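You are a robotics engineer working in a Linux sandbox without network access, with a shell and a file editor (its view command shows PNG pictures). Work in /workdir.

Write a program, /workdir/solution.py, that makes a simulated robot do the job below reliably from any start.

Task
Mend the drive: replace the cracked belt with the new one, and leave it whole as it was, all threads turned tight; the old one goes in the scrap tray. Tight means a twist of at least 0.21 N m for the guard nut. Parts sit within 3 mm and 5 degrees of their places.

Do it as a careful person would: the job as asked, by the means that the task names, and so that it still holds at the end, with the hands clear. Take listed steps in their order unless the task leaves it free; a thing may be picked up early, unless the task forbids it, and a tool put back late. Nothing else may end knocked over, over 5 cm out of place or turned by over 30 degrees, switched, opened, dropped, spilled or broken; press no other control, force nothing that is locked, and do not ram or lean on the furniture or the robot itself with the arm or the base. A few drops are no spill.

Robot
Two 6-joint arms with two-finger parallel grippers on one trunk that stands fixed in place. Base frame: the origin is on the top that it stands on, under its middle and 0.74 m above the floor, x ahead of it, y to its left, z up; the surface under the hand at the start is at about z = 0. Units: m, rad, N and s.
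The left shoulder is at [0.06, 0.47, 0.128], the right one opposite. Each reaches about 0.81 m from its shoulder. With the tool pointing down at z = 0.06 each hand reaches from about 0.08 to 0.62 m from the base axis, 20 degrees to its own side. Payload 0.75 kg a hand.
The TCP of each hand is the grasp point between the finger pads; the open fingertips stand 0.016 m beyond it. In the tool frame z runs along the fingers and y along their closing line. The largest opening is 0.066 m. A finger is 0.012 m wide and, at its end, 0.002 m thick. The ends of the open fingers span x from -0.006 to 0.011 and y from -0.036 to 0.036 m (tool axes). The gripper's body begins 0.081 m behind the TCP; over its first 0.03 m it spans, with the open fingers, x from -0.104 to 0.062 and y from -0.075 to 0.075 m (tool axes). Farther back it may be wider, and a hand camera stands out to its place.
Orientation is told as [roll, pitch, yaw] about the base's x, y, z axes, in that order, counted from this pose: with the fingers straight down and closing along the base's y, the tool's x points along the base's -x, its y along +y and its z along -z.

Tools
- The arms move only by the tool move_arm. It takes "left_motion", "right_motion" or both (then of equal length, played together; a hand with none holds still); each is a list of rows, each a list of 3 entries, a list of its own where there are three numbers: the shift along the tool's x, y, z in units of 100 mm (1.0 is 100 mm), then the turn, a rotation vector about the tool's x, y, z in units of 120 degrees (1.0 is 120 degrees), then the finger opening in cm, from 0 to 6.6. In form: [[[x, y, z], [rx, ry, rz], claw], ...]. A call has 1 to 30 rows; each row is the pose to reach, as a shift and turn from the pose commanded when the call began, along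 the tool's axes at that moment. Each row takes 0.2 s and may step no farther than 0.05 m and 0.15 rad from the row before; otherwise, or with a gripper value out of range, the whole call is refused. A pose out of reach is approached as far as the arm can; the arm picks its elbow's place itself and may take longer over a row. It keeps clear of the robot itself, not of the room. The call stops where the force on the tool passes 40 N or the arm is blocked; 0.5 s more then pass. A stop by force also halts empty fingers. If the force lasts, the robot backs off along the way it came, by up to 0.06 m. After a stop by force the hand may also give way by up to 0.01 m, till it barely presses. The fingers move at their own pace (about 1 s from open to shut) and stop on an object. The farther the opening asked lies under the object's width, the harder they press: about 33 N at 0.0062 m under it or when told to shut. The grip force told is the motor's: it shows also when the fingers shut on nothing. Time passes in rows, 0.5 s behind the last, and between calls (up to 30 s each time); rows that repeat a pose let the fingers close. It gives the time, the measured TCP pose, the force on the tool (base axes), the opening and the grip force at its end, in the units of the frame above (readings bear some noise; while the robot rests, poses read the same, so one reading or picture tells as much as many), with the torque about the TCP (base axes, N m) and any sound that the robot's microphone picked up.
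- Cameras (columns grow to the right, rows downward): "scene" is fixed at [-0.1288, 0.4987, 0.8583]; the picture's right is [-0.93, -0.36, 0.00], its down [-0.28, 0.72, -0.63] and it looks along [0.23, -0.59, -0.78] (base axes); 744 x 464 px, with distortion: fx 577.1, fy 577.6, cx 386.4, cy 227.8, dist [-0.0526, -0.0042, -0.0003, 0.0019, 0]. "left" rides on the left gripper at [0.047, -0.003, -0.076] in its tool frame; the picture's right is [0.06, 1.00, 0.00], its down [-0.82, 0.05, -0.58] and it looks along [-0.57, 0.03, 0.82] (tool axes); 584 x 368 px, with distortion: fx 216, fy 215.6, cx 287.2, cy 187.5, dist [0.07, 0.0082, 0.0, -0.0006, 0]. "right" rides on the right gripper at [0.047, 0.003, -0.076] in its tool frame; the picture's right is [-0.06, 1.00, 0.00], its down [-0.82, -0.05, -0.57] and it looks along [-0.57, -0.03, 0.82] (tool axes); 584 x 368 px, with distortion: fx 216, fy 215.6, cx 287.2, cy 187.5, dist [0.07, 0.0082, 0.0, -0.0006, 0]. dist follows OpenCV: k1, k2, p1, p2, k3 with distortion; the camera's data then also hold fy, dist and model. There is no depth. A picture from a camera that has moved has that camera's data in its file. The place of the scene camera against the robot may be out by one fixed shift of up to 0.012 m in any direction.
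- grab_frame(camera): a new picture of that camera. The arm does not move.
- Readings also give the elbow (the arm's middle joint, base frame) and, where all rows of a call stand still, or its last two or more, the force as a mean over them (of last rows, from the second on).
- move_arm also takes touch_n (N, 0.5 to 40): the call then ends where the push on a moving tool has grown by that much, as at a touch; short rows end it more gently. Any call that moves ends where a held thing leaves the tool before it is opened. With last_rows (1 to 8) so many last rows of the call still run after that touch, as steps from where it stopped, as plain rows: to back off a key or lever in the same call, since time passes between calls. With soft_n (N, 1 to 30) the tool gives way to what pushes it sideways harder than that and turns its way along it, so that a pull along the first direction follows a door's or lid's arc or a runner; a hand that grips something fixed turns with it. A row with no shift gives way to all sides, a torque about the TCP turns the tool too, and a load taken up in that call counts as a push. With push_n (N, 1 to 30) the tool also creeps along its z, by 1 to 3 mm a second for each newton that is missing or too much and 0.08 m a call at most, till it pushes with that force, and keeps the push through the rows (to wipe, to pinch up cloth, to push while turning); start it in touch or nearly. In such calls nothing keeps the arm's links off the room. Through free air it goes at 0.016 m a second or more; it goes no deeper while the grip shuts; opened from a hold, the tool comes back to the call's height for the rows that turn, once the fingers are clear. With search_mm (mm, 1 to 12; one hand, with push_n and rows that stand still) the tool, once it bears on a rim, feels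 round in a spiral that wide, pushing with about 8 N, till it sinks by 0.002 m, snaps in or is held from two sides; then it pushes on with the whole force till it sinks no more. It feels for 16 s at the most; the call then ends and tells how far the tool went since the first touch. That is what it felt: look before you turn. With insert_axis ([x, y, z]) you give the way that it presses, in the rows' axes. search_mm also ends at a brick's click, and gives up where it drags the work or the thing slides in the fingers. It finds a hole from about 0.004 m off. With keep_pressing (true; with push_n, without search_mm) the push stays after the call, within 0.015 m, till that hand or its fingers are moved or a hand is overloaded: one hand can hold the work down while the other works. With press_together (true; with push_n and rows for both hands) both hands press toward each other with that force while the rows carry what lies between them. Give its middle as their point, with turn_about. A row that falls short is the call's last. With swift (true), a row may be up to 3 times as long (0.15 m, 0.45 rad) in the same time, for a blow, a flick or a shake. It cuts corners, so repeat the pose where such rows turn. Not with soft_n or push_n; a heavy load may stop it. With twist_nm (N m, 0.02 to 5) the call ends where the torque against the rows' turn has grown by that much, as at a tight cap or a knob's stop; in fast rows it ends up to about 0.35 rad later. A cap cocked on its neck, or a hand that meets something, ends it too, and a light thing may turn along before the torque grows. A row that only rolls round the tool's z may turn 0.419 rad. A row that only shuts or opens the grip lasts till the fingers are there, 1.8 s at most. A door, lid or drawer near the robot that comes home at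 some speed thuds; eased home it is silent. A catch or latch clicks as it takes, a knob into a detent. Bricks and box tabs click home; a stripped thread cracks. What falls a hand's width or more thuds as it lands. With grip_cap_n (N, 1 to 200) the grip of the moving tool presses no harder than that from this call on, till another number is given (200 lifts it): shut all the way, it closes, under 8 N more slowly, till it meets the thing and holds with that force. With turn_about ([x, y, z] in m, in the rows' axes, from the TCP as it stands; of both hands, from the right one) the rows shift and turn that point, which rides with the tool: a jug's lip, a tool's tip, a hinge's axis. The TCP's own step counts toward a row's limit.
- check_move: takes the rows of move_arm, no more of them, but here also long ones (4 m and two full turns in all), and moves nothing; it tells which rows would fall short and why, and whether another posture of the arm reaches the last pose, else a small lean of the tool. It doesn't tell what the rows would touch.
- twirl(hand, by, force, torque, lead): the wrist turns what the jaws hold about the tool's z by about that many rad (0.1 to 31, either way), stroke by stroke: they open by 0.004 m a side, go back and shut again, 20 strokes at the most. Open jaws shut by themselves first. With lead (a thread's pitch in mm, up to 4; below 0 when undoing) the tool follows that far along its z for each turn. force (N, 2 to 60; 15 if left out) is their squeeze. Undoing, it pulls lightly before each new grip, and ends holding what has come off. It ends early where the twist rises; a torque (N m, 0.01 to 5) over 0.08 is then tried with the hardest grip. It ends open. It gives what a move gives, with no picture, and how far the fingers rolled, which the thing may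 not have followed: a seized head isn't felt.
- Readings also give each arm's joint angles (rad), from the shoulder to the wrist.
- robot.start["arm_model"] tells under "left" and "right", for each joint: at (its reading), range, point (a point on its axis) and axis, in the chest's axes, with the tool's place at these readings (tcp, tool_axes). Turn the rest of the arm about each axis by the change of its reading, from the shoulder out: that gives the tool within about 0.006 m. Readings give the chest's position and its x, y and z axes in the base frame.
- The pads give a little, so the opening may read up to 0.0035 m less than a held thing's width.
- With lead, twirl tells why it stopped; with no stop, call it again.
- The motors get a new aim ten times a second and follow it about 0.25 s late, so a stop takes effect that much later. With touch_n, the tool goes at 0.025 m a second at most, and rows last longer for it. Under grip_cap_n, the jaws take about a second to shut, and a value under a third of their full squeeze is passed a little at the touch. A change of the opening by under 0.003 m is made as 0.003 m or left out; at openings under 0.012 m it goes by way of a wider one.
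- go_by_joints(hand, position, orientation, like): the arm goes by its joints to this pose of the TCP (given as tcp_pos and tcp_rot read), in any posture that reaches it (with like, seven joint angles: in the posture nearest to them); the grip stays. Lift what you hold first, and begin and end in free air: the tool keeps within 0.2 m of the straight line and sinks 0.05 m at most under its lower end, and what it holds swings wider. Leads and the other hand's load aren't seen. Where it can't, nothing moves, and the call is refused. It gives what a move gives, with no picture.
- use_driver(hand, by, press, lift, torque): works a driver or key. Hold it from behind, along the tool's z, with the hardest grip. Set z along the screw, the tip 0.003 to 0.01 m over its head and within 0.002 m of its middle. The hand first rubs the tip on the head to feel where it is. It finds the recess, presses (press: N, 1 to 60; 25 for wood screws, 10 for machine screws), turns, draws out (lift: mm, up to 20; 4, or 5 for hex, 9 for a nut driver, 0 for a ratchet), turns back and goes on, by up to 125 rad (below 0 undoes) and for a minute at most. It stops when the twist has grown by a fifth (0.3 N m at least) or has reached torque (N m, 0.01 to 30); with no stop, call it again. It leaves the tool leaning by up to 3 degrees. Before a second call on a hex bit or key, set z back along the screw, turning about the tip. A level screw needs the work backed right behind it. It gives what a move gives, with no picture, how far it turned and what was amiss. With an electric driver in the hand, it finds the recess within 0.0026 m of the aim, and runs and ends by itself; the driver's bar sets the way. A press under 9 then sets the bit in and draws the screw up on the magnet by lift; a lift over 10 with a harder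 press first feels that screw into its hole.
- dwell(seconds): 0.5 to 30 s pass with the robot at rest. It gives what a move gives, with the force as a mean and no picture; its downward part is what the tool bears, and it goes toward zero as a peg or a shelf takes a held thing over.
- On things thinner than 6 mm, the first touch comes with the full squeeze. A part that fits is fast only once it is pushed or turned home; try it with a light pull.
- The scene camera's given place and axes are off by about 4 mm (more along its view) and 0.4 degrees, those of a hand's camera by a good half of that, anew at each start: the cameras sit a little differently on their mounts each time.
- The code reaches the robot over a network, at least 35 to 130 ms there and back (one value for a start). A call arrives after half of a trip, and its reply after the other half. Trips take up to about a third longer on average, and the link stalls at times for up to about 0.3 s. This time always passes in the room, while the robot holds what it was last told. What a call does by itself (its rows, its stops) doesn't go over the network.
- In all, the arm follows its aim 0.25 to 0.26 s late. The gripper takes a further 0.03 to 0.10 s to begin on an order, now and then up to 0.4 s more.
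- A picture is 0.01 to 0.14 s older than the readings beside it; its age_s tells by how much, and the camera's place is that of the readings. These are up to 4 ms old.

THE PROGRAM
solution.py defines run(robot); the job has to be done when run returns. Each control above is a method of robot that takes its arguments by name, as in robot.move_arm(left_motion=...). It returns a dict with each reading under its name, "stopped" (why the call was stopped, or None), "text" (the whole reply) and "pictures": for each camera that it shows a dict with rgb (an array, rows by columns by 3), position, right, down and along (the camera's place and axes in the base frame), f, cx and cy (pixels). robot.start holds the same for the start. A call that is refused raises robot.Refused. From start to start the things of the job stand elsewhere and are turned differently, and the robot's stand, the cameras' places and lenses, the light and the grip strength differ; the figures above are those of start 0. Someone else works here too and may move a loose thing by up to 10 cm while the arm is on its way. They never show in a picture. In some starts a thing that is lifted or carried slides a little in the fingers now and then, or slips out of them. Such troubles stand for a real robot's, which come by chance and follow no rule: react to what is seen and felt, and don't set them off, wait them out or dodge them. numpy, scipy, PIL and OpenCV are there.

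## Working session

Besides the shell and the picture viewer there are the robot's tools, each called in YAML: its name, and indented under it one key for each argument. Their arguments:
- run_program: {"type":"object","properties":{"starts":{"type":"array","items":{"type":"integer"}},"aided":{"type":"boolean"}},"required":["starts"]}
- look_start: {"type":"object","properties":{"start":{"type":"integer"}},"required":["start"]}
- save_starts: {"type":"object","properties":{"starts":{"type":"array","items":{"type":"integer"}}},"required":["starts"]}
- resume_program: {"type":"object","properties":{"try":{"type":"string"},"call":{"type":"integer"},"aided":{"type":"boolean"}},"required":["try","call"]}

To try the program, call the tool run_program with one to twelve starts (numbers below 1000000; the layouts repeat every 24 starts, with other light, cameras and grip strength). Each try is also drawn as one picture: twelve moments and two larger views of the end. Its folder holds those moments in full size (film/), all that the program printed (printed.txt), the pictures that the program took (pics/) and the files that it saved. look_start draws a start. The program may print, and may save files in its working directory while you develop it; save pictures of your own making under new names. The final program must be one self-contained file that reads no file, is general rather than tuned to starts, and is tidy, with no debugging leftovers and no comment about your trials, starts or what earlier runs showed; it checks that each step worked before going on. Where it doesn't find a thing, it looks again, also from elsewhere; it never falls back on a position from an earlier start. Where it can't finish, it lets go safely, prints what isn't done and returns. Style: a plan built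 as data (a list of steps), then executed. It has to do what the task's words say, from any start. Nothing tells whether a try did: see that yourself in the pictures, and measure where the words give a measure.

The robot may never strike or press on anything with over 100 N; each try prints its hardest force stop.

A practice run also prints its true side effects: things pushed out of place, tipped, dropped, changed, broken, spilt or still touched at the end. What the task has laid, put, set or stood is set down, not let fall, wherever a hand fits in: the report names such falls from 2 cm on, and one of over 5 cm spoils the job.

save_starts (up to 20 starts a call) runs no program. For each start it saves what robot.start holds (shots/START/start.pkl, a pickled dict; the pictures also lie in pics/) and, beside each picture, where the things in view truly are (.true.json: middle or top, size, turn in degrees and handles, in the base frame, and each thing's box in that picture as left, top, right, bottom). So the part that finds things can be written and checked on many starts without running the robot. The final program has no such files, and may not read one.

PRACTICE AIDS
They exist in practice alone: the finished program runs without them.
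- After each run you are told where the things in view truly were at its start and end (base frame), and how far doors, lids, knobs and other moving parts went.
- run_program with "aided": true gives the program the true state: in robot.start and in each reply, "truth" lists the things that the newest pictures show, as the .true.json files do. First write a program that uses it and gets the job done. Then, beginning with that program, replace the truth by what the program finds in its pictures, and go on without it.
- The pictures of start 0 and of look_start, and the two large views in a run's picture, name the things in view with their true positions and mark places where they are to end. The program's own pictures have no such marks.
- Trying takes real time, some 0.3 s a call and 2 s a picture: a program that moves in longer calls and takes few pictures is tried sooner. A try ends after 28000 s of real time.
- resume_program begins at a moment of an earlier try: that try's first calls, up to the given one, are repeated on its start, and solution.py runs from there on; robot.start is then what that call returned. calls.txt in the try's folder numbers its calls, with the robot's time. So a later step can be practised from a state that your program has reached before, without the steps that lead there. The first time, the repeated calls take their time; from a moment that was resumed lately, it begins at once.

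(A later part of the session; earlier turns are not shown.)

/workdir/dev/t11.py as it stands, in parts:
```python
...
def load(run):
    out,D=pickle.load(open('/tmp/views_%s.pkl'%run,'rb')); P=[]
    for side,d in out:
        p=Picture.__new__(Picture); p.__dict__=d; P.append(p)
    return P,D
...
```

```bash
cd /workdir && cat src/h_job.py
```

```text
# ---------------------------------------------------------------- the job

REST = np.array([0, 0.25, HIGHEST, 0, 0, 0])
TABLE_MIDDLE = flat(0.15)
HIGH_VIEWS = [(0.22, 0.28, 0), (0.30, 0.29, 80), (0.30, 0.29, -80)]
LOW_VIEWS = [(0.28, 0.19, 30), (0.36, 0.19, -25), (0.45, 0.18, 0)]
IN_HAND = np.array([1.5 * MM, 0.4 * MM, 1.5 * MM, 0.8 * DEG, 3 * DEG, 0.8 * DEG])
NUDGES = np.array([[0, 0], [0, 0], [0, 1.5], [0, -1.5], [1.5, 0], [-1.5, 0]]) * MM
PITCH = 1.25 * MM
THREAD = 5.6 * 2 * np.pi
FREE_NUT = 7 * MM
TIGHT = 0.21


class Job(Bench):
    def __init__(self, robot):
        super().__init__()
        self.arms = [Arm(robot, self.belief, side) for side in ("left", "right")]
        self.add(Body, "stand", STAND).put(None, np.eye(4), np.zeros(6))
        self.drive, self.wheels = self.add(Part, "drive", DRIVE), self.add(Body, "pulleys", WHEELS)
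        self.guard = self.add(Guard, "guard", GUARD).belongs(self.drive, 0, 90).mount()
        self.nuts = [self.add(Nut, name, NUT).belongs(self.drive, x, 108).mount()
                     for name, x in (("first nut", -STUD_X), ("second nut", STUD_X))]
        self.flanges = [self.add(Flange, size + " flange", FLANGES[size]).belongs(self.wheels, x, 73).mount()
                        for size, (x, _) in PULLEYS.items()]
        self.old_belt = self.add(Belt, "cracked belt", BELT).belongs(self.wheels, 0, 56).mount()
        self.new_belt = self.add(NewBelt, "new belt", BELT).belongs(self.wheels, 0, 56)
        self.tray = self.add(Tray, "scrap tray", TRAY)
        self.near, self.far = self.arms

    def named(self, name):
        return next(body for body in self.bodies if body.name == name)

    # ---- looking

    def landmarks(self):
        mounted = [part for part in (self.guard, *self.nuts) if part.parent is part.owner]
        if self.guard not in mounted:
            mounted = [part for part in (*self.flanges, self.old_belt, self.new_belt) if part.parent is part.owner]
        return [self.drive, *mounted]

    def look(self, arm, *parts, rough=(), picture=None):
        """Correct the belief by a picture; True if it shows the given parts about where they should be."""
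        picture = picture or arm.picture()
        if arm.load in parts:
            self.belief.loosen(arm.load.slots, IN_HAND * [1, 1, 1, 1, 1, len(arm.load.turns) < 4])
        others = [body for body in self.landmarks() if body not in parts]
        return bool(self.match(arm, picture, [*parts, *others], rough, parts))

    def spot(self, arm, picture, part, z=0.0, allowed=1.0):
        """Seek a part in a picture, lying level at height z."""
        for T in likenesses(picture, part.shape, part.paint, z, self.placed([part]), allowed):
            part.put(None, T, spread(10, 0, 0, 6 * (len(part.turns) < 4)))
            if self.look(arm, part, picture=picture):
                return True
            part.seat = None
        return False

    def spot_drive(self, arm, picture):
        nearby = length(CELLS - arm.pose()[:2, 3]) < 0.3
        for T in likenesses(picture, GUARD, YELLOW, self.guard.place[2, 3], self.placed(), nearby):
            self.drive.put(None, T @ inv(self.guard.place), spread(50, 0, 0, 10))
            if self.look(arm, self.guard, *self.nuts[:0], rough=[self.drive, self.guard], picture=picture):
                return True
            self.drive.seat = None
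        return False

    def sweep(self, around=None):
        """Bring a hand to one viewpoint after another, first those near a place."""
        views = [(arm, np.array([bearing * DEG * -np.sign(arm.shoulder[1]), reach, 0.3, 0, 0, swing * DEG]))
                 for arm in self.arms if not arm.load for bearing in (100, 70, 40, 10)
                 for reach, swing in ((0.22, 0), (0.34, 70), (0.34, -70), (0.42, 0))]
        if around is not None:
            views.sort(key=lambda view: length(apply(view[0].cartesian([view[1]])[0], [-0.05, 0, 0.3]) - around))
        for arm, view in views:
            goal = arm.cartesian([view])
            if self.hazard()(goal, hand_probes(arm.claw))[0] < 0.5:
                self.travel(arm, goal[0])
                yield arm

    def find(self, part):
        """Look for a part whose place is not known, from more and more viewpoints."""
        if part.is_placed():
            return
        for arm in self.sweep(part.last_place):
            if self.spot(arm, arm.picture(), part):
                return
        raise Trouble(f"the {part.name} is nowhere to be seen")

    def confirm(self, arm, part):
        """Make sure that a part is where it should be."""
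        if not (self.look(arm, part) or self.look(arm, part, rough=[part])):
            if not part.parent:
                part.lose()
                self.spot(arm, arm.picture(), part)
            raise Trouble(f"the {part.name} is not where it was")

    # ---- moving

    def go(self, arm, goal, claw=None, pace=35 * MM):
        if not arm.glide(goal, claw, pace):
            raise Trouble(f"the {arm.side} arm was stopped: {arm.stopped}")

    def travel(self, arm, goal):
        for other in self.arms:
            if other is not arm and length(other.polar(other.pose()) - REST) > 0.2:
                self.pass_along(other, self.route(other, other.cartesian([REST])[0]))
        self.pass_along(arm, self.route(arm, goal))

    def pass_along(self, arm, corners):
        if not arm.move(corners):
            raise Trouble(f"the {arm.side} arm was stopped: {arm.stopped}")

    def hop(self, arm, goal):
        """Go to a polar pose at the greater of the two heights."""
        corners = np.array([arm.polar(arm.pose()), goal, goal])
        corners[:2, 2] = corners[:, 2].max()
        self.pass_along(arm, corners)

    def sink(self, arm, goal, push=6 * MM, until=lambda: False):
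        """Lower the tool along goal's vertical till it lags by push; returns how high over goal it is then."""
        aim = arm.pose(joints=arm.joints + arm.owed)[2, 3] - goal[2, 3]
        while True:
            height = arm.pose()[2, 3] - goal[2, 3]
            if height - aim > push or aim < -push - 3 * MM or until():
                return height
            aim -= np.clip(push - height + aim, 2 * MM, 6 * MM if height > 2 * MM else 2 * MM)
            if not arm.glide(raised(goal, aim), pace=2 * MM, wound=1):
                return height

    # ---- handling

    def reach_for(self, part, arms, goals=lambda grip: []):
        """Set the open fingers round a part, with a grip that also suits the poses that goals gives for it."""
        self.find(part)
        choices = [((arm, grip, turn), arm, [spun(part.pose() @ grip, turn), *goals(grip)], abs(turn) * (len(part.turns) < 4) * 4)
                   for arm in arms for grip in part.grips for turn in part.turns]
        arm, grip, turn = self.easiest(choices, [part, self.old_belt, self.wheels], part.claw)

        def target():
            return spun(part.pose() @ grip, turn)

        if abs(arm.claw - part.claw) > 3 * MM:
            arm.claw = part.claw
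        self.travel(arm, raised(target(), HOVER))
        self.confirm(arm, part)
        self.go(arm, raised(target(), 0.6 * HOVER), pace=8 * MM)
        self.go(arm, target(), pace=6 * MM)
        for _ in range(2):
            arm.trim(target(), 1 * MM, 2.5 * MM if isinstance(part, Belt) else 1 * MM)
            self.confirm(arm, part)
            if length(offset(target(), arm.pose())[:2]) < 2.5 * MM:
                break
        return arm, grip, turn

    def close_on(self, arm, part, grip, turn):
        arm.set_claw(0)
        if not 0.5 * part.width < arm.gap < part.width + 3 * MM:
            self.open_and_rise(arm, part)
            raise Trouble(f"the fingers did not get hold of the {part.name}")
        tool = arm.pose()
        slip = offset(inv(tool) @ spun(part.pose(), turn, tool[:3, 3]) @ grip)
        part.put(arm, nudge(slip * [1, 0, 1, 0, 1, 0]) @ inv(grip), IN_HAND / 2)
        arm.load, part.grip = part, grip

    def take(self, part, arms, goals=lambda grip: []):
        """Grip a part and lift it clear, unless a hand has it already."""
        if part.parent not in self.arms:
            arm, grip, turn = self.reach_for(part, arms, goals)
            self.close_on(arm, part, grip, turn)
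            self.lift(arm)
        return part.parent

    def lift(self, arm):
        self.go(arm, raised(arm.pose(), 22 * MM), pace=4 * MM)
        self.go(arm, raised(arm.pose(), 18 * MM), pace=10 * MM)
        self.check_load(arm)

    def check_load(self, arm):
        """Measure anew how the load lies in the fingers."""
        picture = arm.picture()
        for wider in (0, 2, 4):
            self.belief.loosen(arm.load.slots, wider * IN_HAND * [1, 0.3, 1, 0.3, 1, 0.3])
            if self.look(arm, arm.load, picture=picture):
                return
        raise Trouble(f"the {arm.load.name} does not lie in the fingers as it should")

    def open_and_rise(self, arm, part):
        arm.load = None
        arm.set_claw(part.claw)
        self.go(arm, raised(arm.pose(), HOVER), pace=8 * MM)

    def let_go(self, arm, parent, z, sigma):
        """Open the fingers, leaving the load level on its support, and see where it has come to lie."""
        part = arm.load
        arm.relax()
        T = part.pose() if parent is None else inv(parent.pose()) @ part.pose()
        part.put(parent, flat(*T[:2, 3], z, heading(T)), sigma * [1, 1, 1, 1, 1, len(part.turns) < 4])
        self.open_and_rise(arm, part)
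        self.confirm(arm, part)

    def tool_for(self, arm, T):
        """The tool's pose that puts its load at T."""
        return T @ inv(arm.load.pose()) @ arm.pose()

    def set_down(self, arm, place, parent=None, hover=HOVER):
        self.travel(arm, self.tool_for(arm, raised(place(), hover)))
        self.check_load(arm)
        if parent:
            self.confirm(arm, parent)
        self.go(arm, self.tool_for(arm, raised(place(), 6 * MM)), pace=8 * MM)
        if self.sink(arm, self.tool_for(arm, place()), 4 * MM) > 5 * MM:
            self.lift(arm)
            raise Trouble(f"something is in the way of the {arm.load.name}")
        self.let_go(arm, parent, place()[2, 3], spread(2, 0, 0, 2))

    def park(self, arm):
        part, reserved = arm.load, []
        if self.guard.parent is self.drive:
            facing = min(Guard.grips, key=lambda grip: strain(arm, self.guard.pose() @ grip))
            reserved = [(GUARD, self.parking(arm, self.guard, facing))]
        spot = self.parking(arm, part, part.grip, reserved)
        self.set_down(arm, lambda: spot)

    def insert(self, arm, rest=0.0):
        """Lower the load onto its pin or pins till it is at rest over its place; returns the tool's pose there."""
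        part = arm.load
        turn = self.easiest([(turn, arm, [self.tool_for(arm, spun(part.home(), turn))], 0) for turn in part.turns],
                            [part], part.claw)

        def goal(height):
            return self.tool_for(arm, spun(part.home(), turn) @ flat(*shift, height))

        shift = NUDGES[0]
        self.travel(arm, goal(part.entry + 25 * MM))
        for shift in NUDGES:
            self.check_load(arm)
            self.go(arm, goal(part.entry + 4 * MM), pace=7 * MM)
            arm.trim(goal(part.entry + 4 * MM), 0.5 * MM, 0.6 * MM)
            self.check_load(arm)
            arm.trim(goal(part.entry + 4 * MM), 0.5 * MM, 0.6 * MM)
            self.sink(arm, goal(rest), 5 * MM)
            self.check_load(arm)
            off = part.off_home()
            if off[2] < rest + 2.5 * MM and (tilt(part.pose()) < 1.5 * DEG or len(part.turns) > 1):
                return goal(rest)
            arm.relax()
            self.go(arm, raised(arm.pose(), part.entry + 10 * MM - off[2]), pace=5 * MM)
        raise Trouble(f"the {part.name} does not go into its place")

    def leave_at_home(self, arm):
        """Let go of a fitted part and check that it sits in its place."""
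        part = arm.load
        self.let_go(arm, part.owner, part.place[2, 3], spread(1, 1.5, 1, 0.5))
        off = part.off_home()
        if length(off[:2]) > 2.5 * MM or off[2] > 1.8 * MM or tilt(part.pose()) > 2 * DEG:
            raise Trouble(f"the {part.name} does not sit in its place")
        part.mount()

    # ---- the steps

    def survey(self):
        """Find the drive, the tray and the new belt, learn both arms' errors from them, and map the table."""
        views = []

        def record(arm):
            views.append((arm, arm.picture()))
            arm.find_mount([picture for other, picture in views if other is arm])
            views[-1][1].camera = arm.eye()
            return views[-1][1]

        def view(arm, towards, reach, z, swing):
            return np.array([arm.polar(towards)[0], reach, z, 0, 0, swing * DEG])

        def draw_map():
            for arm, picture in views:
                picture.camera = arm.pose(joints=picture.joints) @ arm.mount
            self.map_table([picture for _, picture in views])

        for arm in self.arms:
            self.hop(arm, REST - [0, 0, 0, 0, 0, 60 * DEG * np.sign(arm.shoulder[1])])
            record(arm)
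        for arm in chain(self.arms, self.sweep()):
            if self.drive.is_placed():
                break
            if not views[2:] or arm is not views[-1][0] and len(views) == 3:
                self.hop(arm, view(arm, TABLE_MIDDLE, *HIGH_VIEWS[0]))
            self.spot_drive(arm, record(arm))
        if not self.drive.is_placed():
            raise Trouble("the drive is nowhere to be seen")
        self.near, self.far = sorted(self.arms, key=lambda arm: arm.stretch(self.drive.pose()))
        for arm in (self.near, self.far):
            for k, details in enumerate(HIGH_VIEWS):
                self.hop(arm, view(arm, self.drive.pose(), *details))
                picture = record(arm)
                if self.look(arm, rough=[self.drive, self.guard][:2 * (k == 0)], picture=picture):
                    for part in (self.tray, self.new_belt):
                        if not part.is_placed():
                            self.spot(arm, picture, part, 0, length(CELLS - arm.pose()[:2, 3]) < 0.3)
            self.hop(arm, view(arm, self.drive.pose(), *HIGH_VIEWS[0]))
        draw_map()
        for arm in (self.far, self.near):
            for details in LOW_VIEWS:
                self.travel(arm, arm.cartesian([view(arm, self.drive.pose(), *details)])[0])
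                picture = record(arm)
                self.look(arm, picture=picture)
                for part in (self.tray, self.new_belt):
                    if not part.is_placed():
                        self.spot(arm, picture, part, 0, length(CELLS - arm.pose()[:2, 3]) < 0.3)
        self.find(self.tray)
        self.find(self.new_belt)
        draw_map()

    def unscrew(self, nut):
        arm = self.near
        if nut.parent is self.drive:
            arm, grip, turn = self.reach_for(nut, [arm])
            for _ in range(3):
                self.spin(arm, nut, -(THREAD + np.pi) * (1 - nut.off_home()[2] / FREE_NUT) - np.pi)
                arm.roll([(arm.roll_room().mean(), 0, nut.claw)])
                nut.put(self.drive, raised(nut.place, FREE_NUT), spread(0.3, 3, 0.5, 0))
                self.confirm(arm, nut)
                if nut.off_home()[2] > FREE_NUT - 0.8 * MM:
                    break
            else:
                self.open_and_rise(arm, nut)
                raise Trouble(f"the {nut.name} does not come loose")
            turn = heading(arm.pose()) - heading(nut.pose() @ grip)
            arm.trim(spun(nut.pose() @ grip, turn), 1 * MM, 1 * MM)
            self.close_on(arm, nut, grip, turn)
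            self.lift(arm)
        self.park(self.take(nut, self.arms))

    def spin(self, arm, nut, angle, **options):
        """Turn a nut by about an angle, stroke by stroke; ends with open fingers, or early where it is stopped."""
        shut, clear = nut.width - 9 * MM, nut.width + 9 * MM
        room = arm.roll_room()[::int(np.sign(angle))]
        stroke = room[1] - room[0]
        arm.roll([(room[0], 0, nut.claw)])
        for left in range(int(np.ceil(angle / stroke)), 0, -1):
            advance = stroke / (2 * np.pi) * PITCH
            arm.roll([(0, 0, shut), (stroke, advance, shut)], **options)
            stopped = arm.stopped
            arm.roll([(0, 0, clear)] + [(-stroke, 0, clear)] * (left > 1 and not stopped))
            if stopped:
                return False
        return True

    def remove_guard(self):
        self.park(self.take(self.guard, self.arms))

    def inspect_pulleys(self):
        """Find out which way round the pulleys sit."""
        arm = self.near
        for reach, z, swing in ((0.28, 0.18, 0), (0.36, 0.17, 0), (0.3, 0.2, 30)):
            self.travel(arm, arm.cartesian([[arm.polar(self.drive.pose())[0], reach, z, 0, 0, swing * DEG]])[0])
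            picture = arm.picture()
            for yaw in (0, np.pi):
                self.wheels.put(self.drive, flat(yaw=yaw), np.zeros(6))
                if self.look(arm, *self.flanges, picture=picture):
                    return
        raise Trouble("the pulleys are not where they should be")

    def remove_flange(self, flange):
        self.park(self.take(flange, self.arms))

    def scrap(self, belt):
        self.find(self.tray)

        def places():
            return [self.tray.pose() @ flat(0, 0, 8 * MM, yaw * DEG) @ flat(*-BELT.middle[:2]) for yaw in (0, 180)]

        def easier(grip):
            return min(range(2), key=lambda k: min(strain(arm, places()[k] @ grip) for arm in self.arms))

        arm = self.take(belt, self.arms, lambda grip: [places()[easier(grip)] @ grip])
        way_round = easier(belt.grip)
        self.set_down(arm, lambda: places()[way_round], self.tray, 55 * MM)

    def fit_belt(self, belt):
        arm = self.take(belt, self.arms, lambda grip: [belt.home() @ grip] * 2)
        small, radius = (value * MM for value in PULLEYS["small"])
        tip = flat(small + radius - 5 * MM)

        def goal(x, z, pitch, yaw=0.0):
            """The tool's pose with the belt's small end moved by x and z, pitched there and swung on its pulley."""
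            T = tip @ pose((x, shift, z), rot([0, pitch, 0])) @ inv(tip)
            return self.tool_for(arm, belt.home() @ spun(T, yaw, np.array([small, 0, 0])))

        shift = 0
        self.travel(arm, goal(0, belt.entry + 22 * MM, 0))
        for shift in np.array([0, 0, 1.5, -1.5, 0]) * MM:
            self.check_load(arm)
            above = (8 * MM, belt.entry + 4 * MM, 7 * DEG)
            self.go(arm, goal(*above), pace=7 * MM)
            for _ in range(2):
                arm.trim(goal(*above), 0.6 * MM, 2.5 * MM, 3 * MM)
                self.check_load(arm)
            arm.glide(goal(8 * MM, 7 * MM, 7 * DEG), pace=2 * MM, wound=1)
            arm.glide(goal(-3 * MM, 7 * MM, 7 * DEG), pace=2 * MM, wound=1)
            arm.move([arm.polar(goal(-3 * MM, z * MM, pitch * DEG)) for z, pitch in ((6, 5), (4, 3), (1, 1.5))], pace=1.5 * MM, wound=1)
            for swing in (0, 2, 3.5):
                height = self.sink(arm, goal(-2 * MM, 0, 0), 5 * MM)
                if height < 3 * MM:
                    break
                aim = arm.pose(joints=arm.joints + arm.owed)[2, 3] - goal(0, 0, 0)[2, 3]
                arm.move([arm.polar(goal(-2 * MM, aim, 0, yaw * (swing + 1.5) * DEG)) for yaw in (0.3, 0.6, 1, 0.6, 0.2, -0.2, -0.6, -1, -0.6, -0.3, 0)], pace=0.6 * MM, wound=1)
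            self.check_load(arm)
            if belt.off_home()[2] < 3 * MM and tilt(belt.pose()) < 2.5 * DEG:
                return self.leave_at_home(arm)
            arm.relax()
            self.go(arm, raised(arm.pose(), belt.entry + 12 * MM - belt.off_home()[2]), pace=5 * MM)
        raise Trouble("the new belt does not go over the pulleys")

    def fit_flange(self, flange):
        arm = self.take(flange, self.arms, lambda grip: [])
        arm.heard = ""
        self.sink(arm, self.insert(arm), 16 * MM, lambda: "snap" in arm.heard)
        if "snap" not in arm.heard:
            arm.send([(np.zeros(6), 0)] * 6, push_n=30)
        if "snap" not in arm.heard:
            raise Trouble(f"the {flange.name} does not snap home")
        self.leave_at_home(arm)

    def fit_guard(self):
        arm = self.take(self.guard, self.arms, lambda grip: [self.guard.home() @ grip])
        self.insert(arm)
        self.leave_at_home(arm)

    def screw_on(self, nut):
        if nut.parent is not self.drive:
            arm = self.take(nut, [self.near])
            self.insert(arm, FREE_NUT)
            arm.relax()
            nut.put(self.drive, raised(nut.place, FREE_NUT), spread(0.3, 1, 0.5, 0))
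            self.open_and_rise(arm, nut)
        arm, grip, turn = self.reach_for(nut, [self.near])
        self.spin(arm, nut, THREAD * nut.off_home()[2] / FREE_NUT - 2.5 * np.pi)
        for _ in range(4):
            self.spin(arm, nut, 3 * np.pi, twist_nm=0.12, rate=0.25)
            twist = self.tighten(arm, nut)
            if twist > TIGHT + 0.02:
                break
        arm.roll([(arm.roll_room().mean(), 0, nut.claw)])
        self.open_and_rise(arm, nut)
        nut.put(self.drive, nut.place, spread(0.3, 3, 0.5, 0))
        self.confirm(arm, nut)
        if twist <= TIGHT + 0.02 or nut.off_home()[2] > 1.2 * MM:
            raise Trouble(f"the {nut.name} is not tight")
        nut.mount()

    def tighten(self, arm, nut):
        """Turn a nut on in small steps till it resists enough; returns the twist that it has taken."""
        def twist():
            return arm.torque @ arm.pose()[:3, 2]

        arm.roll([(arm.roll_room().mean() - 50 * DEG, 0, nut.width + 9 * MM)])
        idle = []
        for _ in range(4):
            arm.roll([(5 * DEG, 0, arm.claw)] * 2)
            idle.append(-twist())
        arm.set_claw(0)
        twists = [0, 0]
        for _ in range(14):
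            arm.roll([(5 * DEG, 0, 0)] * 2)
            twists.append(-twist() - np.mean(idle))
            if np.mean(twists[-2:]) > TIGHT + 0.07:
                break
        arm.roll([(-2 * DEG, 0, 0), (-2 * DEG, 0, nut.width + 9 * MM)])
        return np.convolve(twists, [0.5, 0.5]).max()

    def clear_hands(self):
        for arm in self.arms:
            self.travel(arm, arm.cartesian([REST])[0])

    # ---- when a step fails

    def recover(self):
        """Take note of a part that has left the fingers, and get the hands off the work."""
        for arm in self.arms:
            if arm.load and arm.gap < 0.4 * arm.load.width:
                arm.load.lose()
                arm.load = None
                arm.set_claw(40 * MM)


PLAN = [("look over the table", Job.survey),
        ("take off the first nut", Job.unscrew, "first nut"),
        ("take off the second nut", Job.unscrew, "second nut"),
        ("take off the guard", Job.remove_guard),
        ("look at the pulleys", Job.inspect_pulleys),
        ("take off the large flange", Job.remove_flange, "large flange"),
        ("take off the small flange", Job.remove_flange, "small flange"),
        ("put the cracked belt in the scrap tray", Job.scrap, "cracked belt"),
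        ("fit the new belt", Job.fit_belt, "new belt"),
        ("press on the large flange", Job.fit_flange, "large flange"),
        ("press on the small flange", Job.fit_flange, "small flange"),
        ("put on the guard", Job.fit_guard),
        ("screw the first nut tight", Job.screw_on, "first nut"),
        ("screw the second nut tight", Job.screw_on, "second nut"),
        ("take the hands away", Job.clear_hands)]


def carry_out(job, steps):
    """Do the steps in order, each up to four times; returns those that are not done."""
    for number, (title, action, *names) in enumerate(steps):
        for _ in range(4):
            try:
                action(job, *map(job.named, names))
                break
            except Trouble as trouble:
                print(f"{title}: {trouble}")
                job.recover()
        else:
            return steps[number:]
    return []


def run(robot):
    job = Job(robot)
    undone = carry_out(job, PLAN)
    if undone:
        print("Not done: " + "; ".join(step[0] for step in undone))
```

```bash
cd /workdir && cat dev/devlib.py dev/mk.sh dev/replay.py dev/mont.py dev/pp.sh
```

```text
# ================================================================ development only
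import pickle, time, os
np.set_printoptions(suppress=True, linewidth=200)
class Log:
    def __init__(s, robot):
        s.r = robot; s.start = robot.start; s.Refused = robot.Refused; s.log = [('start', {}, robot.start)]; s.truth = {}
    def __getattr__(s, n):
        if n.startswith('__') or n == 'r': raise AttributeError(n)
        f = getattr(s.r, n)
        def g(**kw):
            r = f(**kw); s.log.append((n, kw, r))
            if r.get('truth'): s.truth = r['truth']
            if n != 'grab_frame':
                extra = [l for l in r['text'].split('\n') if not l.startswith(('left_', 'right_', 'clock', 'chest', 'left j', 'right j'))]
                if extra and any(extra): print('   [%d %s]' % (len(s.log) - 1, n), ' | '.join(extra))
            return r
        return g
    def save(s): pickle.dump(s.log, open('log.pkl', 'wb'))
    def __getstate__(s): return {}
def mmdeg(d): return np.r_[d[:3] / MM, d[3:] / DEG].round(1)
def overlay(p, z=2):
    im = cv2.resize(p.rgb, None, fx=z, fy=z, interpolation=cv2.INTER_CUBIC)
    if hasattr(p, 'fitted'):
        e, s, ok = p.fitted
        for k, u in enumerate(e.pixels):
            col = (0, 0, 255) if ok[k] < .3 else (0, 255, 255) if abs(s[k]) < .7 else (255, 0, 255)
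            cv2.circle(im, tuple((((u + .5) * z - .5) * 16).round().astype(int)), 12, col, -1, cv2.LINE_AA, 4)
    return im
def truth_of(robot, name):
    return [t for t in robot.start['truth'] if t['name'] == name and 'centre' in t]

def _make(name): return globals()[name].__new__(globals()[name])
class _P(pickle.Pickler):
    def persistent_id(s, o):
        if isinstance(o, Log): return 'ROBOT'
        if isinstance(o, (type, Shape)) or callable(o):
            for k, v in globals().items():
                if v is o and (isinstance(o, Shape) or getattr(o, '__module__', '') == __name__): return k
class _U(pickle.Unpickler):
    def persistent_load(s, k): return s.robot if k == 'ROBOT' else globals()[k]
def dump_state(o, path):
    with open(path, 'wb') as f: _P(f, 2).dump(o)
def load_state(path, robot=None):
    u = _U(open(path, 'rb')); u.robot = robot; return u.load()
#!/bin/bash
# usage: mk.sh main_file  -> exploratory solution.py
cd /workdir; cat src/a_*.py src/b_*.py src/c_*.py src/d_*.py src/e_*.py dev/devlib.py dev/explore.py $1 > solution.py; python3 -m py_compile solution.py
import sys,pickle,glob,time,os
src=''.join(open(f).read() for f in sorted(glob.glob('/workdir/src/[a-g]_*.py')))+open('/workdir/dev/devlib.py').read()
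exec(compile(src,'src','exec'))
class Fake:
    def __init__(s,run):
        s.log=pickle.load(open('/workdir/runs/%s/log.pkl'%run,'rb')); s.start=s.log[0][2]; s.k=0
    def grab_frame(s,camera): return s.log[s.k][2]
    def frames(s,arms):
        for s.k,(n,kw,r) in enumerate(s.log):
            if n=='move_arm':
                for a in arms: a.read(r)
            if n=='grab_frame': yield kw['camera']
    def true(s,name):
        for n,kw,r in s.log:
            for t in r.get('truth') or []:
                if t['name']==name and 'centre' in t: return flat(*t['centre'][:2],0,t['yaw']*DEG)
RUNS=['017_start%d'%i for i in (1,3,4,7,9,12,13,15,20,21,22,23)]
#!/usr/bin/env python3
import sys,glob,os
from PIL import Image,ImageDraw
def mont(files,out,cols=3,scale=1.0,crop=None):
    ims=[Image.open(f).convert('RGB') for f in files]
    if crop: ims=[i.crop(crop) for i in ims]
    ims=[i.resize((int(i.width*scale),int(i.height*scale)),Image.LANCZOS) for i in ims]
    w=max(i.width for i in ims);h=max(i.height for i in ims)
    W=Image.new('RGB',(w*cols,h*((len(ims)+cols-1)//cols)))
    for k,(i,f) in enumerate(zip(ims,files)):
        d=ImageDraw.Draw(i); d.rectangle([0,0,7*len(os.path.basename(f)),12],fill=(0,0,0)); d.text((2,0),os.path.basename(f),fill=(255,255,0))
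        W.paste(i,((k%cols)*w,(k//cols)*h))
    W.save(out)
if __name__=='__main__':
    import argparse
    a=argparse.ArgumentParser(); a.add_argument('files',nargs='+'); a.add_argument('-o',default='/workdir/pics/m.png'); a.add_argument('-c',type=int,default=3); a.add_argument('-s',type=float,default=1); a.add_argument('--crop',type=int,nargs=4)
    a=a.parse_args(); mont(a.files,a.o,a.c,a.s,a.crop)
#!/bin/bash
sed -e 's/stops so far: [0-9]*, the hardest at [0-9]* N//' /workdir/runs/$1/printed.txt | grep -v '^ *\[[0-9]* move_arm\] *$' | cut -c1-${2:-200}
```

```bash
cd /workdir && python3 - <<'E'
import pickle
log=pickle.load(open('runs/017_start1/log.pkl','rb'))
print(log[0][2].keys())
for t in log[0][2].get('truth') or []: print(t)
for n,kw,r in log[1:4]:
    print(n, r['text'][:1500]); print('--')
E
ls runs/017_start1; cat runs/017_start1/calls.txt | head; cat dev/m9.py
```

```text
dict_keys(['stopped', 'text', 'clock', 'left_tcp_pos', 'left_tcp_rot', 'left_wrist_force', 'left_torque', 'left_finger_gap', 'left_gripper_force', 'left_joint angles', 'left_elbow', 'right_tcp_pos', 'right_tcp_rot', 'right_wrist_force', 'right_torque', 'right_finger_gap', 'right_gripper_force', 'right_joint angles', 'right_elbow', 'chest position', 'chest axes', 'truth', 'pictures', 'arm_model'])
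{'name': 'large toothed pulley', 'centre': [0.12, 0.152, 0.063], 'size': [0.064, 0.064, 0.021], 'yaw': -90.0, 'tilt': 0, 'foot_top_z': [0.052, 0.073]}
{'name': 'new belt', 'centre': [0.041, -0.27, 0.008], 'size': [0.162, 0.06, 0.015], 'yaw': 71.0, 'tilt': 0, 'foot_top_z': [0.0, 0.015]}
{'name': 'belt guard', 'centre': [0.12, 0.1, 0.11], 'size': [0.256, 0.082, 0.04], 'yaw': -90.0, 'tilt': 0, 'foot_top_z': [0.09, 0.13]}
{'name': 'guard nut', 'centre': [0.12, 0.212, 0.117], 'size': [0.03, 0.03, 0.018], 'yaw': -90.0, 'tilt': 0, 'foot_top_z': [0.108, 0.126]}
{'name': 'guard nut', 'centre': [0.12, -0.012, 0.117], 'size': [0.03, 0.03, 0.018], 'yaw': -90.0, 'tilt': 0, 'foot_top_z': [0.108, 0.126]}
{'name': 'cracked belt', 'centre': [0.12, 0.101, 0.064], 'size': [0.162, 0.06, 0.015], 'yaw': -90.0, 'tilt': 0, 'foot_top_z': [0.056, 0.071]}
{'name': 'scrap tray', 'top': [0.195, -0.22, 0.008], 'size': [0.196, 0.106], 'yaw': 90.0}
{'name': 'leaflet', 'centre': [0.378, 0.21, 0.133], 'size': [0.42, 0.193, 0.265], 'yaw': -109.0, 'tilt': 0, 'foot_top_z': [0.0, 0.265]}
{'name': 'scrap tray', 'centre': [0.195, -0.22, 0.023], 'size': [0.24, 0.15, 0.045], 'yaw': -90.0, 'tilt': 0, 'foot_top_z': [0.0, 0.045]}
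move_arm clock: 4.2
left_tcp_pos: [0.3097, 0.4726, 0.306]
left_tcp_rot: [-0.016, 0.014, 0.0]
left_wrist_force: [4.3, 0.0, 3.3]
left_torque: [-0.02, -0.11, 0.02]
left_finger_gap: 0.0661
left_gripper_force: 0.1
left_joint angles: [-0.023, -0.321, 0.0, 1.642, 0.017, 1.834, -0.019]
left_elbow: [0.0218, 0.469, 0.4311]
right_tcp_pos: [0.3081, -0.1759, 0.3166]
right_tcp_rot: [-0.009, 0.005, 0.0]
right_wrist_force: [0.1, 1.5, -0.5]
right_torque: [0.0, -0.01, -0.04]
right_finger_gap: 0.0661
right_gripper_force: 0.0
right_joint angles: [0.871, 0.152, 0.0, 1.077, 0.0, 1.923, 0.871]
right_elbow: [0.1269, -0.39, 0.4161]
left joints allow a turn about the tool's z of: [2.967, -2.967]
chest position: [0.0, -0.0, 0.1279]
chest axes: [[1.0, 0.0, 0.0], [0.0, 1.0, 0.0], [0.0, 0.0, 1.0]]
--
move_arm clock: 7.5
left_tcp_pos: [0.3089, 0.4726, 0.3058]
left_tcp_rot: [-0.016, 0.014, 0.0]
left_wrist_force: [2.7, 0.3, 0.4]
left_torque: [0.02, -0.08, 0.02]
left_finger_gap: 0.0661
left_gripper_force: 0.1
left_joint angles: [-0.024, -0.323, 0.0, 1.644, 0.017, 1.836, -0.021]
left_elbow: [0.0211, 0.469, 0.4311]
right_tcp_pos: [0.3088, -0.4708, 0.306]
right_tcp_rot: [0.015, 0.013, -0.002]
right_wrist_force: [4.8, 1.4, 2.3]
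right_torque: [-0.04, -0.17, -0.03]
right_finger_gap: 0.0661
right_gripper_force: 0.0
right_joint angles: [-0.016, -0.325, 0.0, 1.644, 0.016, 1.834, -0.009]
right_elbow: [0.021, -0.469, 0.4312]
right joints allow a turn about the tool's z of: [2.967, -2.967]
chest position: [0.0, -0.0, 0.1279]
chest axes: [[1.0, 0.0, 0.0], [0.0, 1.0, 0.0], [0.0, 0.0, 1.0]]
--
grab_frame taken
--
calls.txt
film
film.png
log.pkl
pics
printed.txt
solution.py
1 4.2 s move_arm
2 7.5 s move_arm
3 7.6 s grab_frame
4 10.6 s move_arm
5 10.7 s grab_frame
6 14.2 s move_arm
7 14.3 s grab_frame
8 16.9 s move_arm
9 17.0 s grab_frame
10 19.8 s move_arm
def main(robot):
    s = resume(robot, '012_start0/state066.pkl'); a = s.near; B = s.belief
    D = lambda: s.drive.pose()
    def goal(b, x, y, z): 
        T = D() @ flat(x * MM, y * MM, z * MM); held = inv(a.pose()) @ b.pose()
        if b is not s.guard: T = T @ flat(yaw=heading(inv(D()) @ s.at(0, 0, 0) @ held))
        return T @ inv(held)
    def where(tag, b): print(tag, b.name, mmdeg(offset(inv(D()) @ b.pose())), a.force, a.torque, a.gap, a.stopped, robot.log[-1][2]['clock'])
    def pick(b, z, yaw, claw):
        G = lambda h: grip_at(*b.pose()[:2, 3], z + h, yaw)
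        s.go(a, G(.15), claw=claw); s.go(a, G(.05)); s.look(a, [b]); s.go(a, G(0), trim=True, pace=.01); a.set_claw(0); s.look(a, [b]); b.hand_to(a, spread(1, 1, 1, 1 if b is s.guard else 0)); s.go(a, raised(a.pose(), .15))
    def probe(b, x0, z0, top, offsets, name):
        for dx, dy in offsets:
            print('=====', b.name, dx, dy)
            a.glide(goal(b, x0 + dx, dy, top + 25), pace=.01); s.look(a, [b, s.drive] + ([s.old] if b in s.fl else [s.guard] if b in s.nuts else s.fl))
            g = goal(b, x0 + dx, dy, top + 4); a.glide(g, pace=.007); a.trim(g, side=.4 * MM); where('above', b); s.look(a, [b]); tr(robot, name)
            a.glide(goal(b, x0 + dx, dy, z0 - 4), pace=.002); where('down', b); s.look(a, [b]); tr(robot, name)
            if (dx, dy) != offsets[-1]: a.glide(raised(a.pose(), .025), pace=.005); where('up', b)
    for f, x, offs in zip(s.fl, (-52, 60), (((0, 3), (0, 2), (0, 1), (0, 0)), ((2, 2),))):
        pick(f, .022, -1.57, .04)
        s.go(a, s.at(x * MM, 0, .17))
        probe(f, x, 73, 83, offs, 'flange')
        if f is s.fl[1]: a.follow([a.joints] * 2, push_n=12, search_mm=5); where('searched', f)
        for n in (10, 20, 30):
            a.follow([a.joints] * 6, push_n=n); where('pushed %d' % n, f)
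            if 'heard' in a.text: break
        s.look(a, [f]); tr(robot, 'flange')
        a.set_claw(.04); f.put(s.drive, flat(x * MM, 0, .073), spread(.2, .2, .1, 0)); s.go(a, raised(a.pose(), .08)); s.look(a, [f, s.drive]); tr(robot, 'flange')
    s.checkpoint()
    s.go(a, grip_at(.2, .3, .2, -1))
    pick(s.guard, .038, heading(s.guard.pose()), .04)
    s.go(a, grip_at(.2, .3, .2, -1.57)); s.go(a, s.at(0, 0, .19))
    probe(s.guard, 0, 90, 107, ((0, 3), (0, 2), (2, 0), (0, 1), (0, 0)), 'belt guard')
    if (inv(D()) @ s.guard.pose())[2, 3] > .094: a.follow([a.joints] * 2, push_n=8, search_mm=5); where('searched', s.guard)
    a.set_claw(.04); s.guard.put(s.drive, flat(0, 0, .09), spread(1, .2, .1, .5)); s.go(a, raised(a.pose(), .06)); s.look(a, [s.guard, s.drive]); tr(robot, 'guard')
    s.checkpoint()
    for nut, x, offs in zip(s.nuts, (-112, 112), (((0, 3), (0, 2), (0, 1), (0, 0)), ((0, 0),))):
        pick(nut, .021, -1.57, .045)
        s.go(a, s.at(x * MM, 0, .18))
        probe(nut, x, 115, 122, offs, 'nut')
        s.checkpoint()
        lo, hi = a.roll_room(); a.roll([(lo, 0, .022), (lo, 0, .038)]); span = hi - lo; where('rolled back', nut)
        for k in range(9):
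            before = a.pose(); dn = span / 2 / np.pi * 1.25 * MM
            a.roll([(0, 0, .022), (span, dn, .022)], twist_nm=.12); where('stroke %d' % k, nut); print(a.joints.round(2))
            if a.stopped: break
            a.roll([(0, 0, .038), (-span, 0, .038)])
        s.look(a, [s.guard]); tr(robot, 'nut'); s.checkpoint()
        a.read(robot.twirl(hand=a.side, by=3, torque=.3, lead=1.25)); where('twirled', nut)
        a.claw = .045; nut.put(s.drive, flat(x * MM, 0, .108), spread(.2, 1, .1, 0)); s.go(a, raised(a.pose(), .05)); s.go(a, s.at(x * MM, 0, .18)); s.look(a, [s.guard, nut]); tr(robot, 'nut')
    s.checkpoint()
```

```bash
cd /workdir && ls runs/017_start1/pics | head -8; du -sh runs runs/017_start1/*; df -h /workdir | tail -1; cat dev/explore.py | head -60
```

```text
000_left.json
000_left.png
000_right.json
000_right.png
000_scene.json
000_scene.png
004_scene.json
004_scene.png
708M	runs
/dev/vda        252G  3.1G   79G   4% /
class X:
    def __init__(s, robot):
        s.robot = robot; s.belief = B = Belief()
        g = truth_of(robot, 'belt guard')[0]; s.sg = 1 if g['centre'][1] > 0 else -1
        s.near, s.far = [Arm(robot, B, k) for k in ('left', 'right')[::s.sg]]
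        s.drive = Body(B, 'drive', DRIVE); s.drive.put(None, flat(*g['centre'][:2], 0, g['yaw'] * DEG), spread(1, 0, 0, .5))
        s.guard = Body(B, 'guard', GUARD); s.guard.put(s.drive, flat(z=.09), spread(.2, .1, .05, .1))
        s.nuts = [Body(B, 'nut%d' % k, NUT) for k in (0, 1)]
        for n, x in zip(s.nuts, (-.112, .112)): n.put(s.drive, flat(x, 0, .108), spread(.1, .1, .05, 0))
        s.bodies = [s.drive, s.guard, *s.nuts]
    def look(s, arm, wanted=None, rough=(), p=None):
        p = p or arm.picture(); before = arm.pose(); t0 = time.time()
        s.belief.mean, s.belief.cov, q = fit(s.belief, arm, p, s.bodies, wanted or s.bodies, rough)
        n = len(s.robot.log) - 1
        print('look', n, arm.side, 'arm moved', mmdeg(offset(arm.pose(), before)), {b.name: (int(v[0]), round(float(v[1]), 2)) for b, v in q.items()}, '%.1fs' % (time.time() - t0))
        cv2.imwrite('look%03d.jpg' % n, overlay(p)[..., ::-1])
        return p
    def go(s, arm, goal, claw=None, trim=False, **kw):
        arm.glide(goal, claw, **kw); e = mmdeg(offset(arm.pose(), goal)); n = len(s.robot.log)
        if trim: ok = arm.trim(goal)
        print('go', n - 1, goal[:3, 3].round(3), 'err', e, ('trim %d %s' % (len(s.robot.log) - n, mmdeg(offset(arm.pose(), goal))) if trim else ''), 'F', arm.force, 'gap', arm.gap, arm.stopped)
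    def at(s, x, y, z, yaw=0): return s.drive.pose() @ grip_at(x, y, z, yaw * DEG)
    def checkpoint(s):
        n = len(s.robot.log) - 1; dump_state(s, 'state%03d.pkl' % n); print('checkpoint', n)
    def calibrate(s):
        a = s.near
        s.go(s.far, grip_at(.2, -s.sg * .3, .28))
        s.go(a, s.at(-.16, 0, .22)); p = a.picture(); print('mount', a.find_mount([p])); s.look(a, rough=[s.drive, s.guard], p=p)
        s.go(a, s.at(-.12, 0, .17, 30 * s.sg)); s.look(a)
        s.go(a, s.at(0, 0, .18, 0)); s.look(a)
        s.go(a, s.at(.06, 0, .17, 0)); s.look(a)
def resume(robot, path):
    s = load_state('/workdir/runs/' + path, robot)
    return s
def run(robot):
    r = Log(robot)
    try: main(r)
    finally: r.save()
def unscrew(s, nut, turns=6.3):
    a = s.near; robot = s.robot
    P = nut.pose(); goal = a.pose(); yaw = heading(s.drive.pose())
    s.go(a, grip_at(*P[:2, 3], .16, yaw), claw=.042, trim=True); s.look(a)
    P = nut.pose(); s.go(a, grip_at(*P[:2, 3], .129, yaw), trim=True, pace=.01)
    lo, hi = a.roll_room()
    for ang in (lo, hi):
        print(robot.check_move(**{a.side + '_motion': [[[0, 0, 0], [0, 0, float(x) / (120 * DEG)], 4.2] for x in np.linspace(0, ang, 9)[1:]]})['text'])
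    return lo, hi
def strokes(s, nut, lo, hi, turns=6.3):
    a = s.near; robot = s.robot
    a.roll([(hi, 0, .04)]); span = hi - lo; n = int(np.ceil(turns * 2 * np.pi / span))
    for k in range(n):
        before = a.pose(); up = -span / 2 / np.pi * 1.25 * MM
        a.roll([(0, 0, .022), (-span, up, .022)] + ([(-span, up, .038), (0, up, .038)] if k < n - 1 else [(-span / 2, up, .022)][:0]))
        print('stroke', mmdeg(offset(a.pose(), before)), a.gap, a.force, a.torque, a.joints.round(2), robot.log[-1][2]['clock'], a.stopped)
def tr(robot, name): print('   TRUTH', [(t['name'], t['centre'], t['yaw'], t['tilt']) for t in robot.truth if name in t['name'] and 'centre' in t])
```

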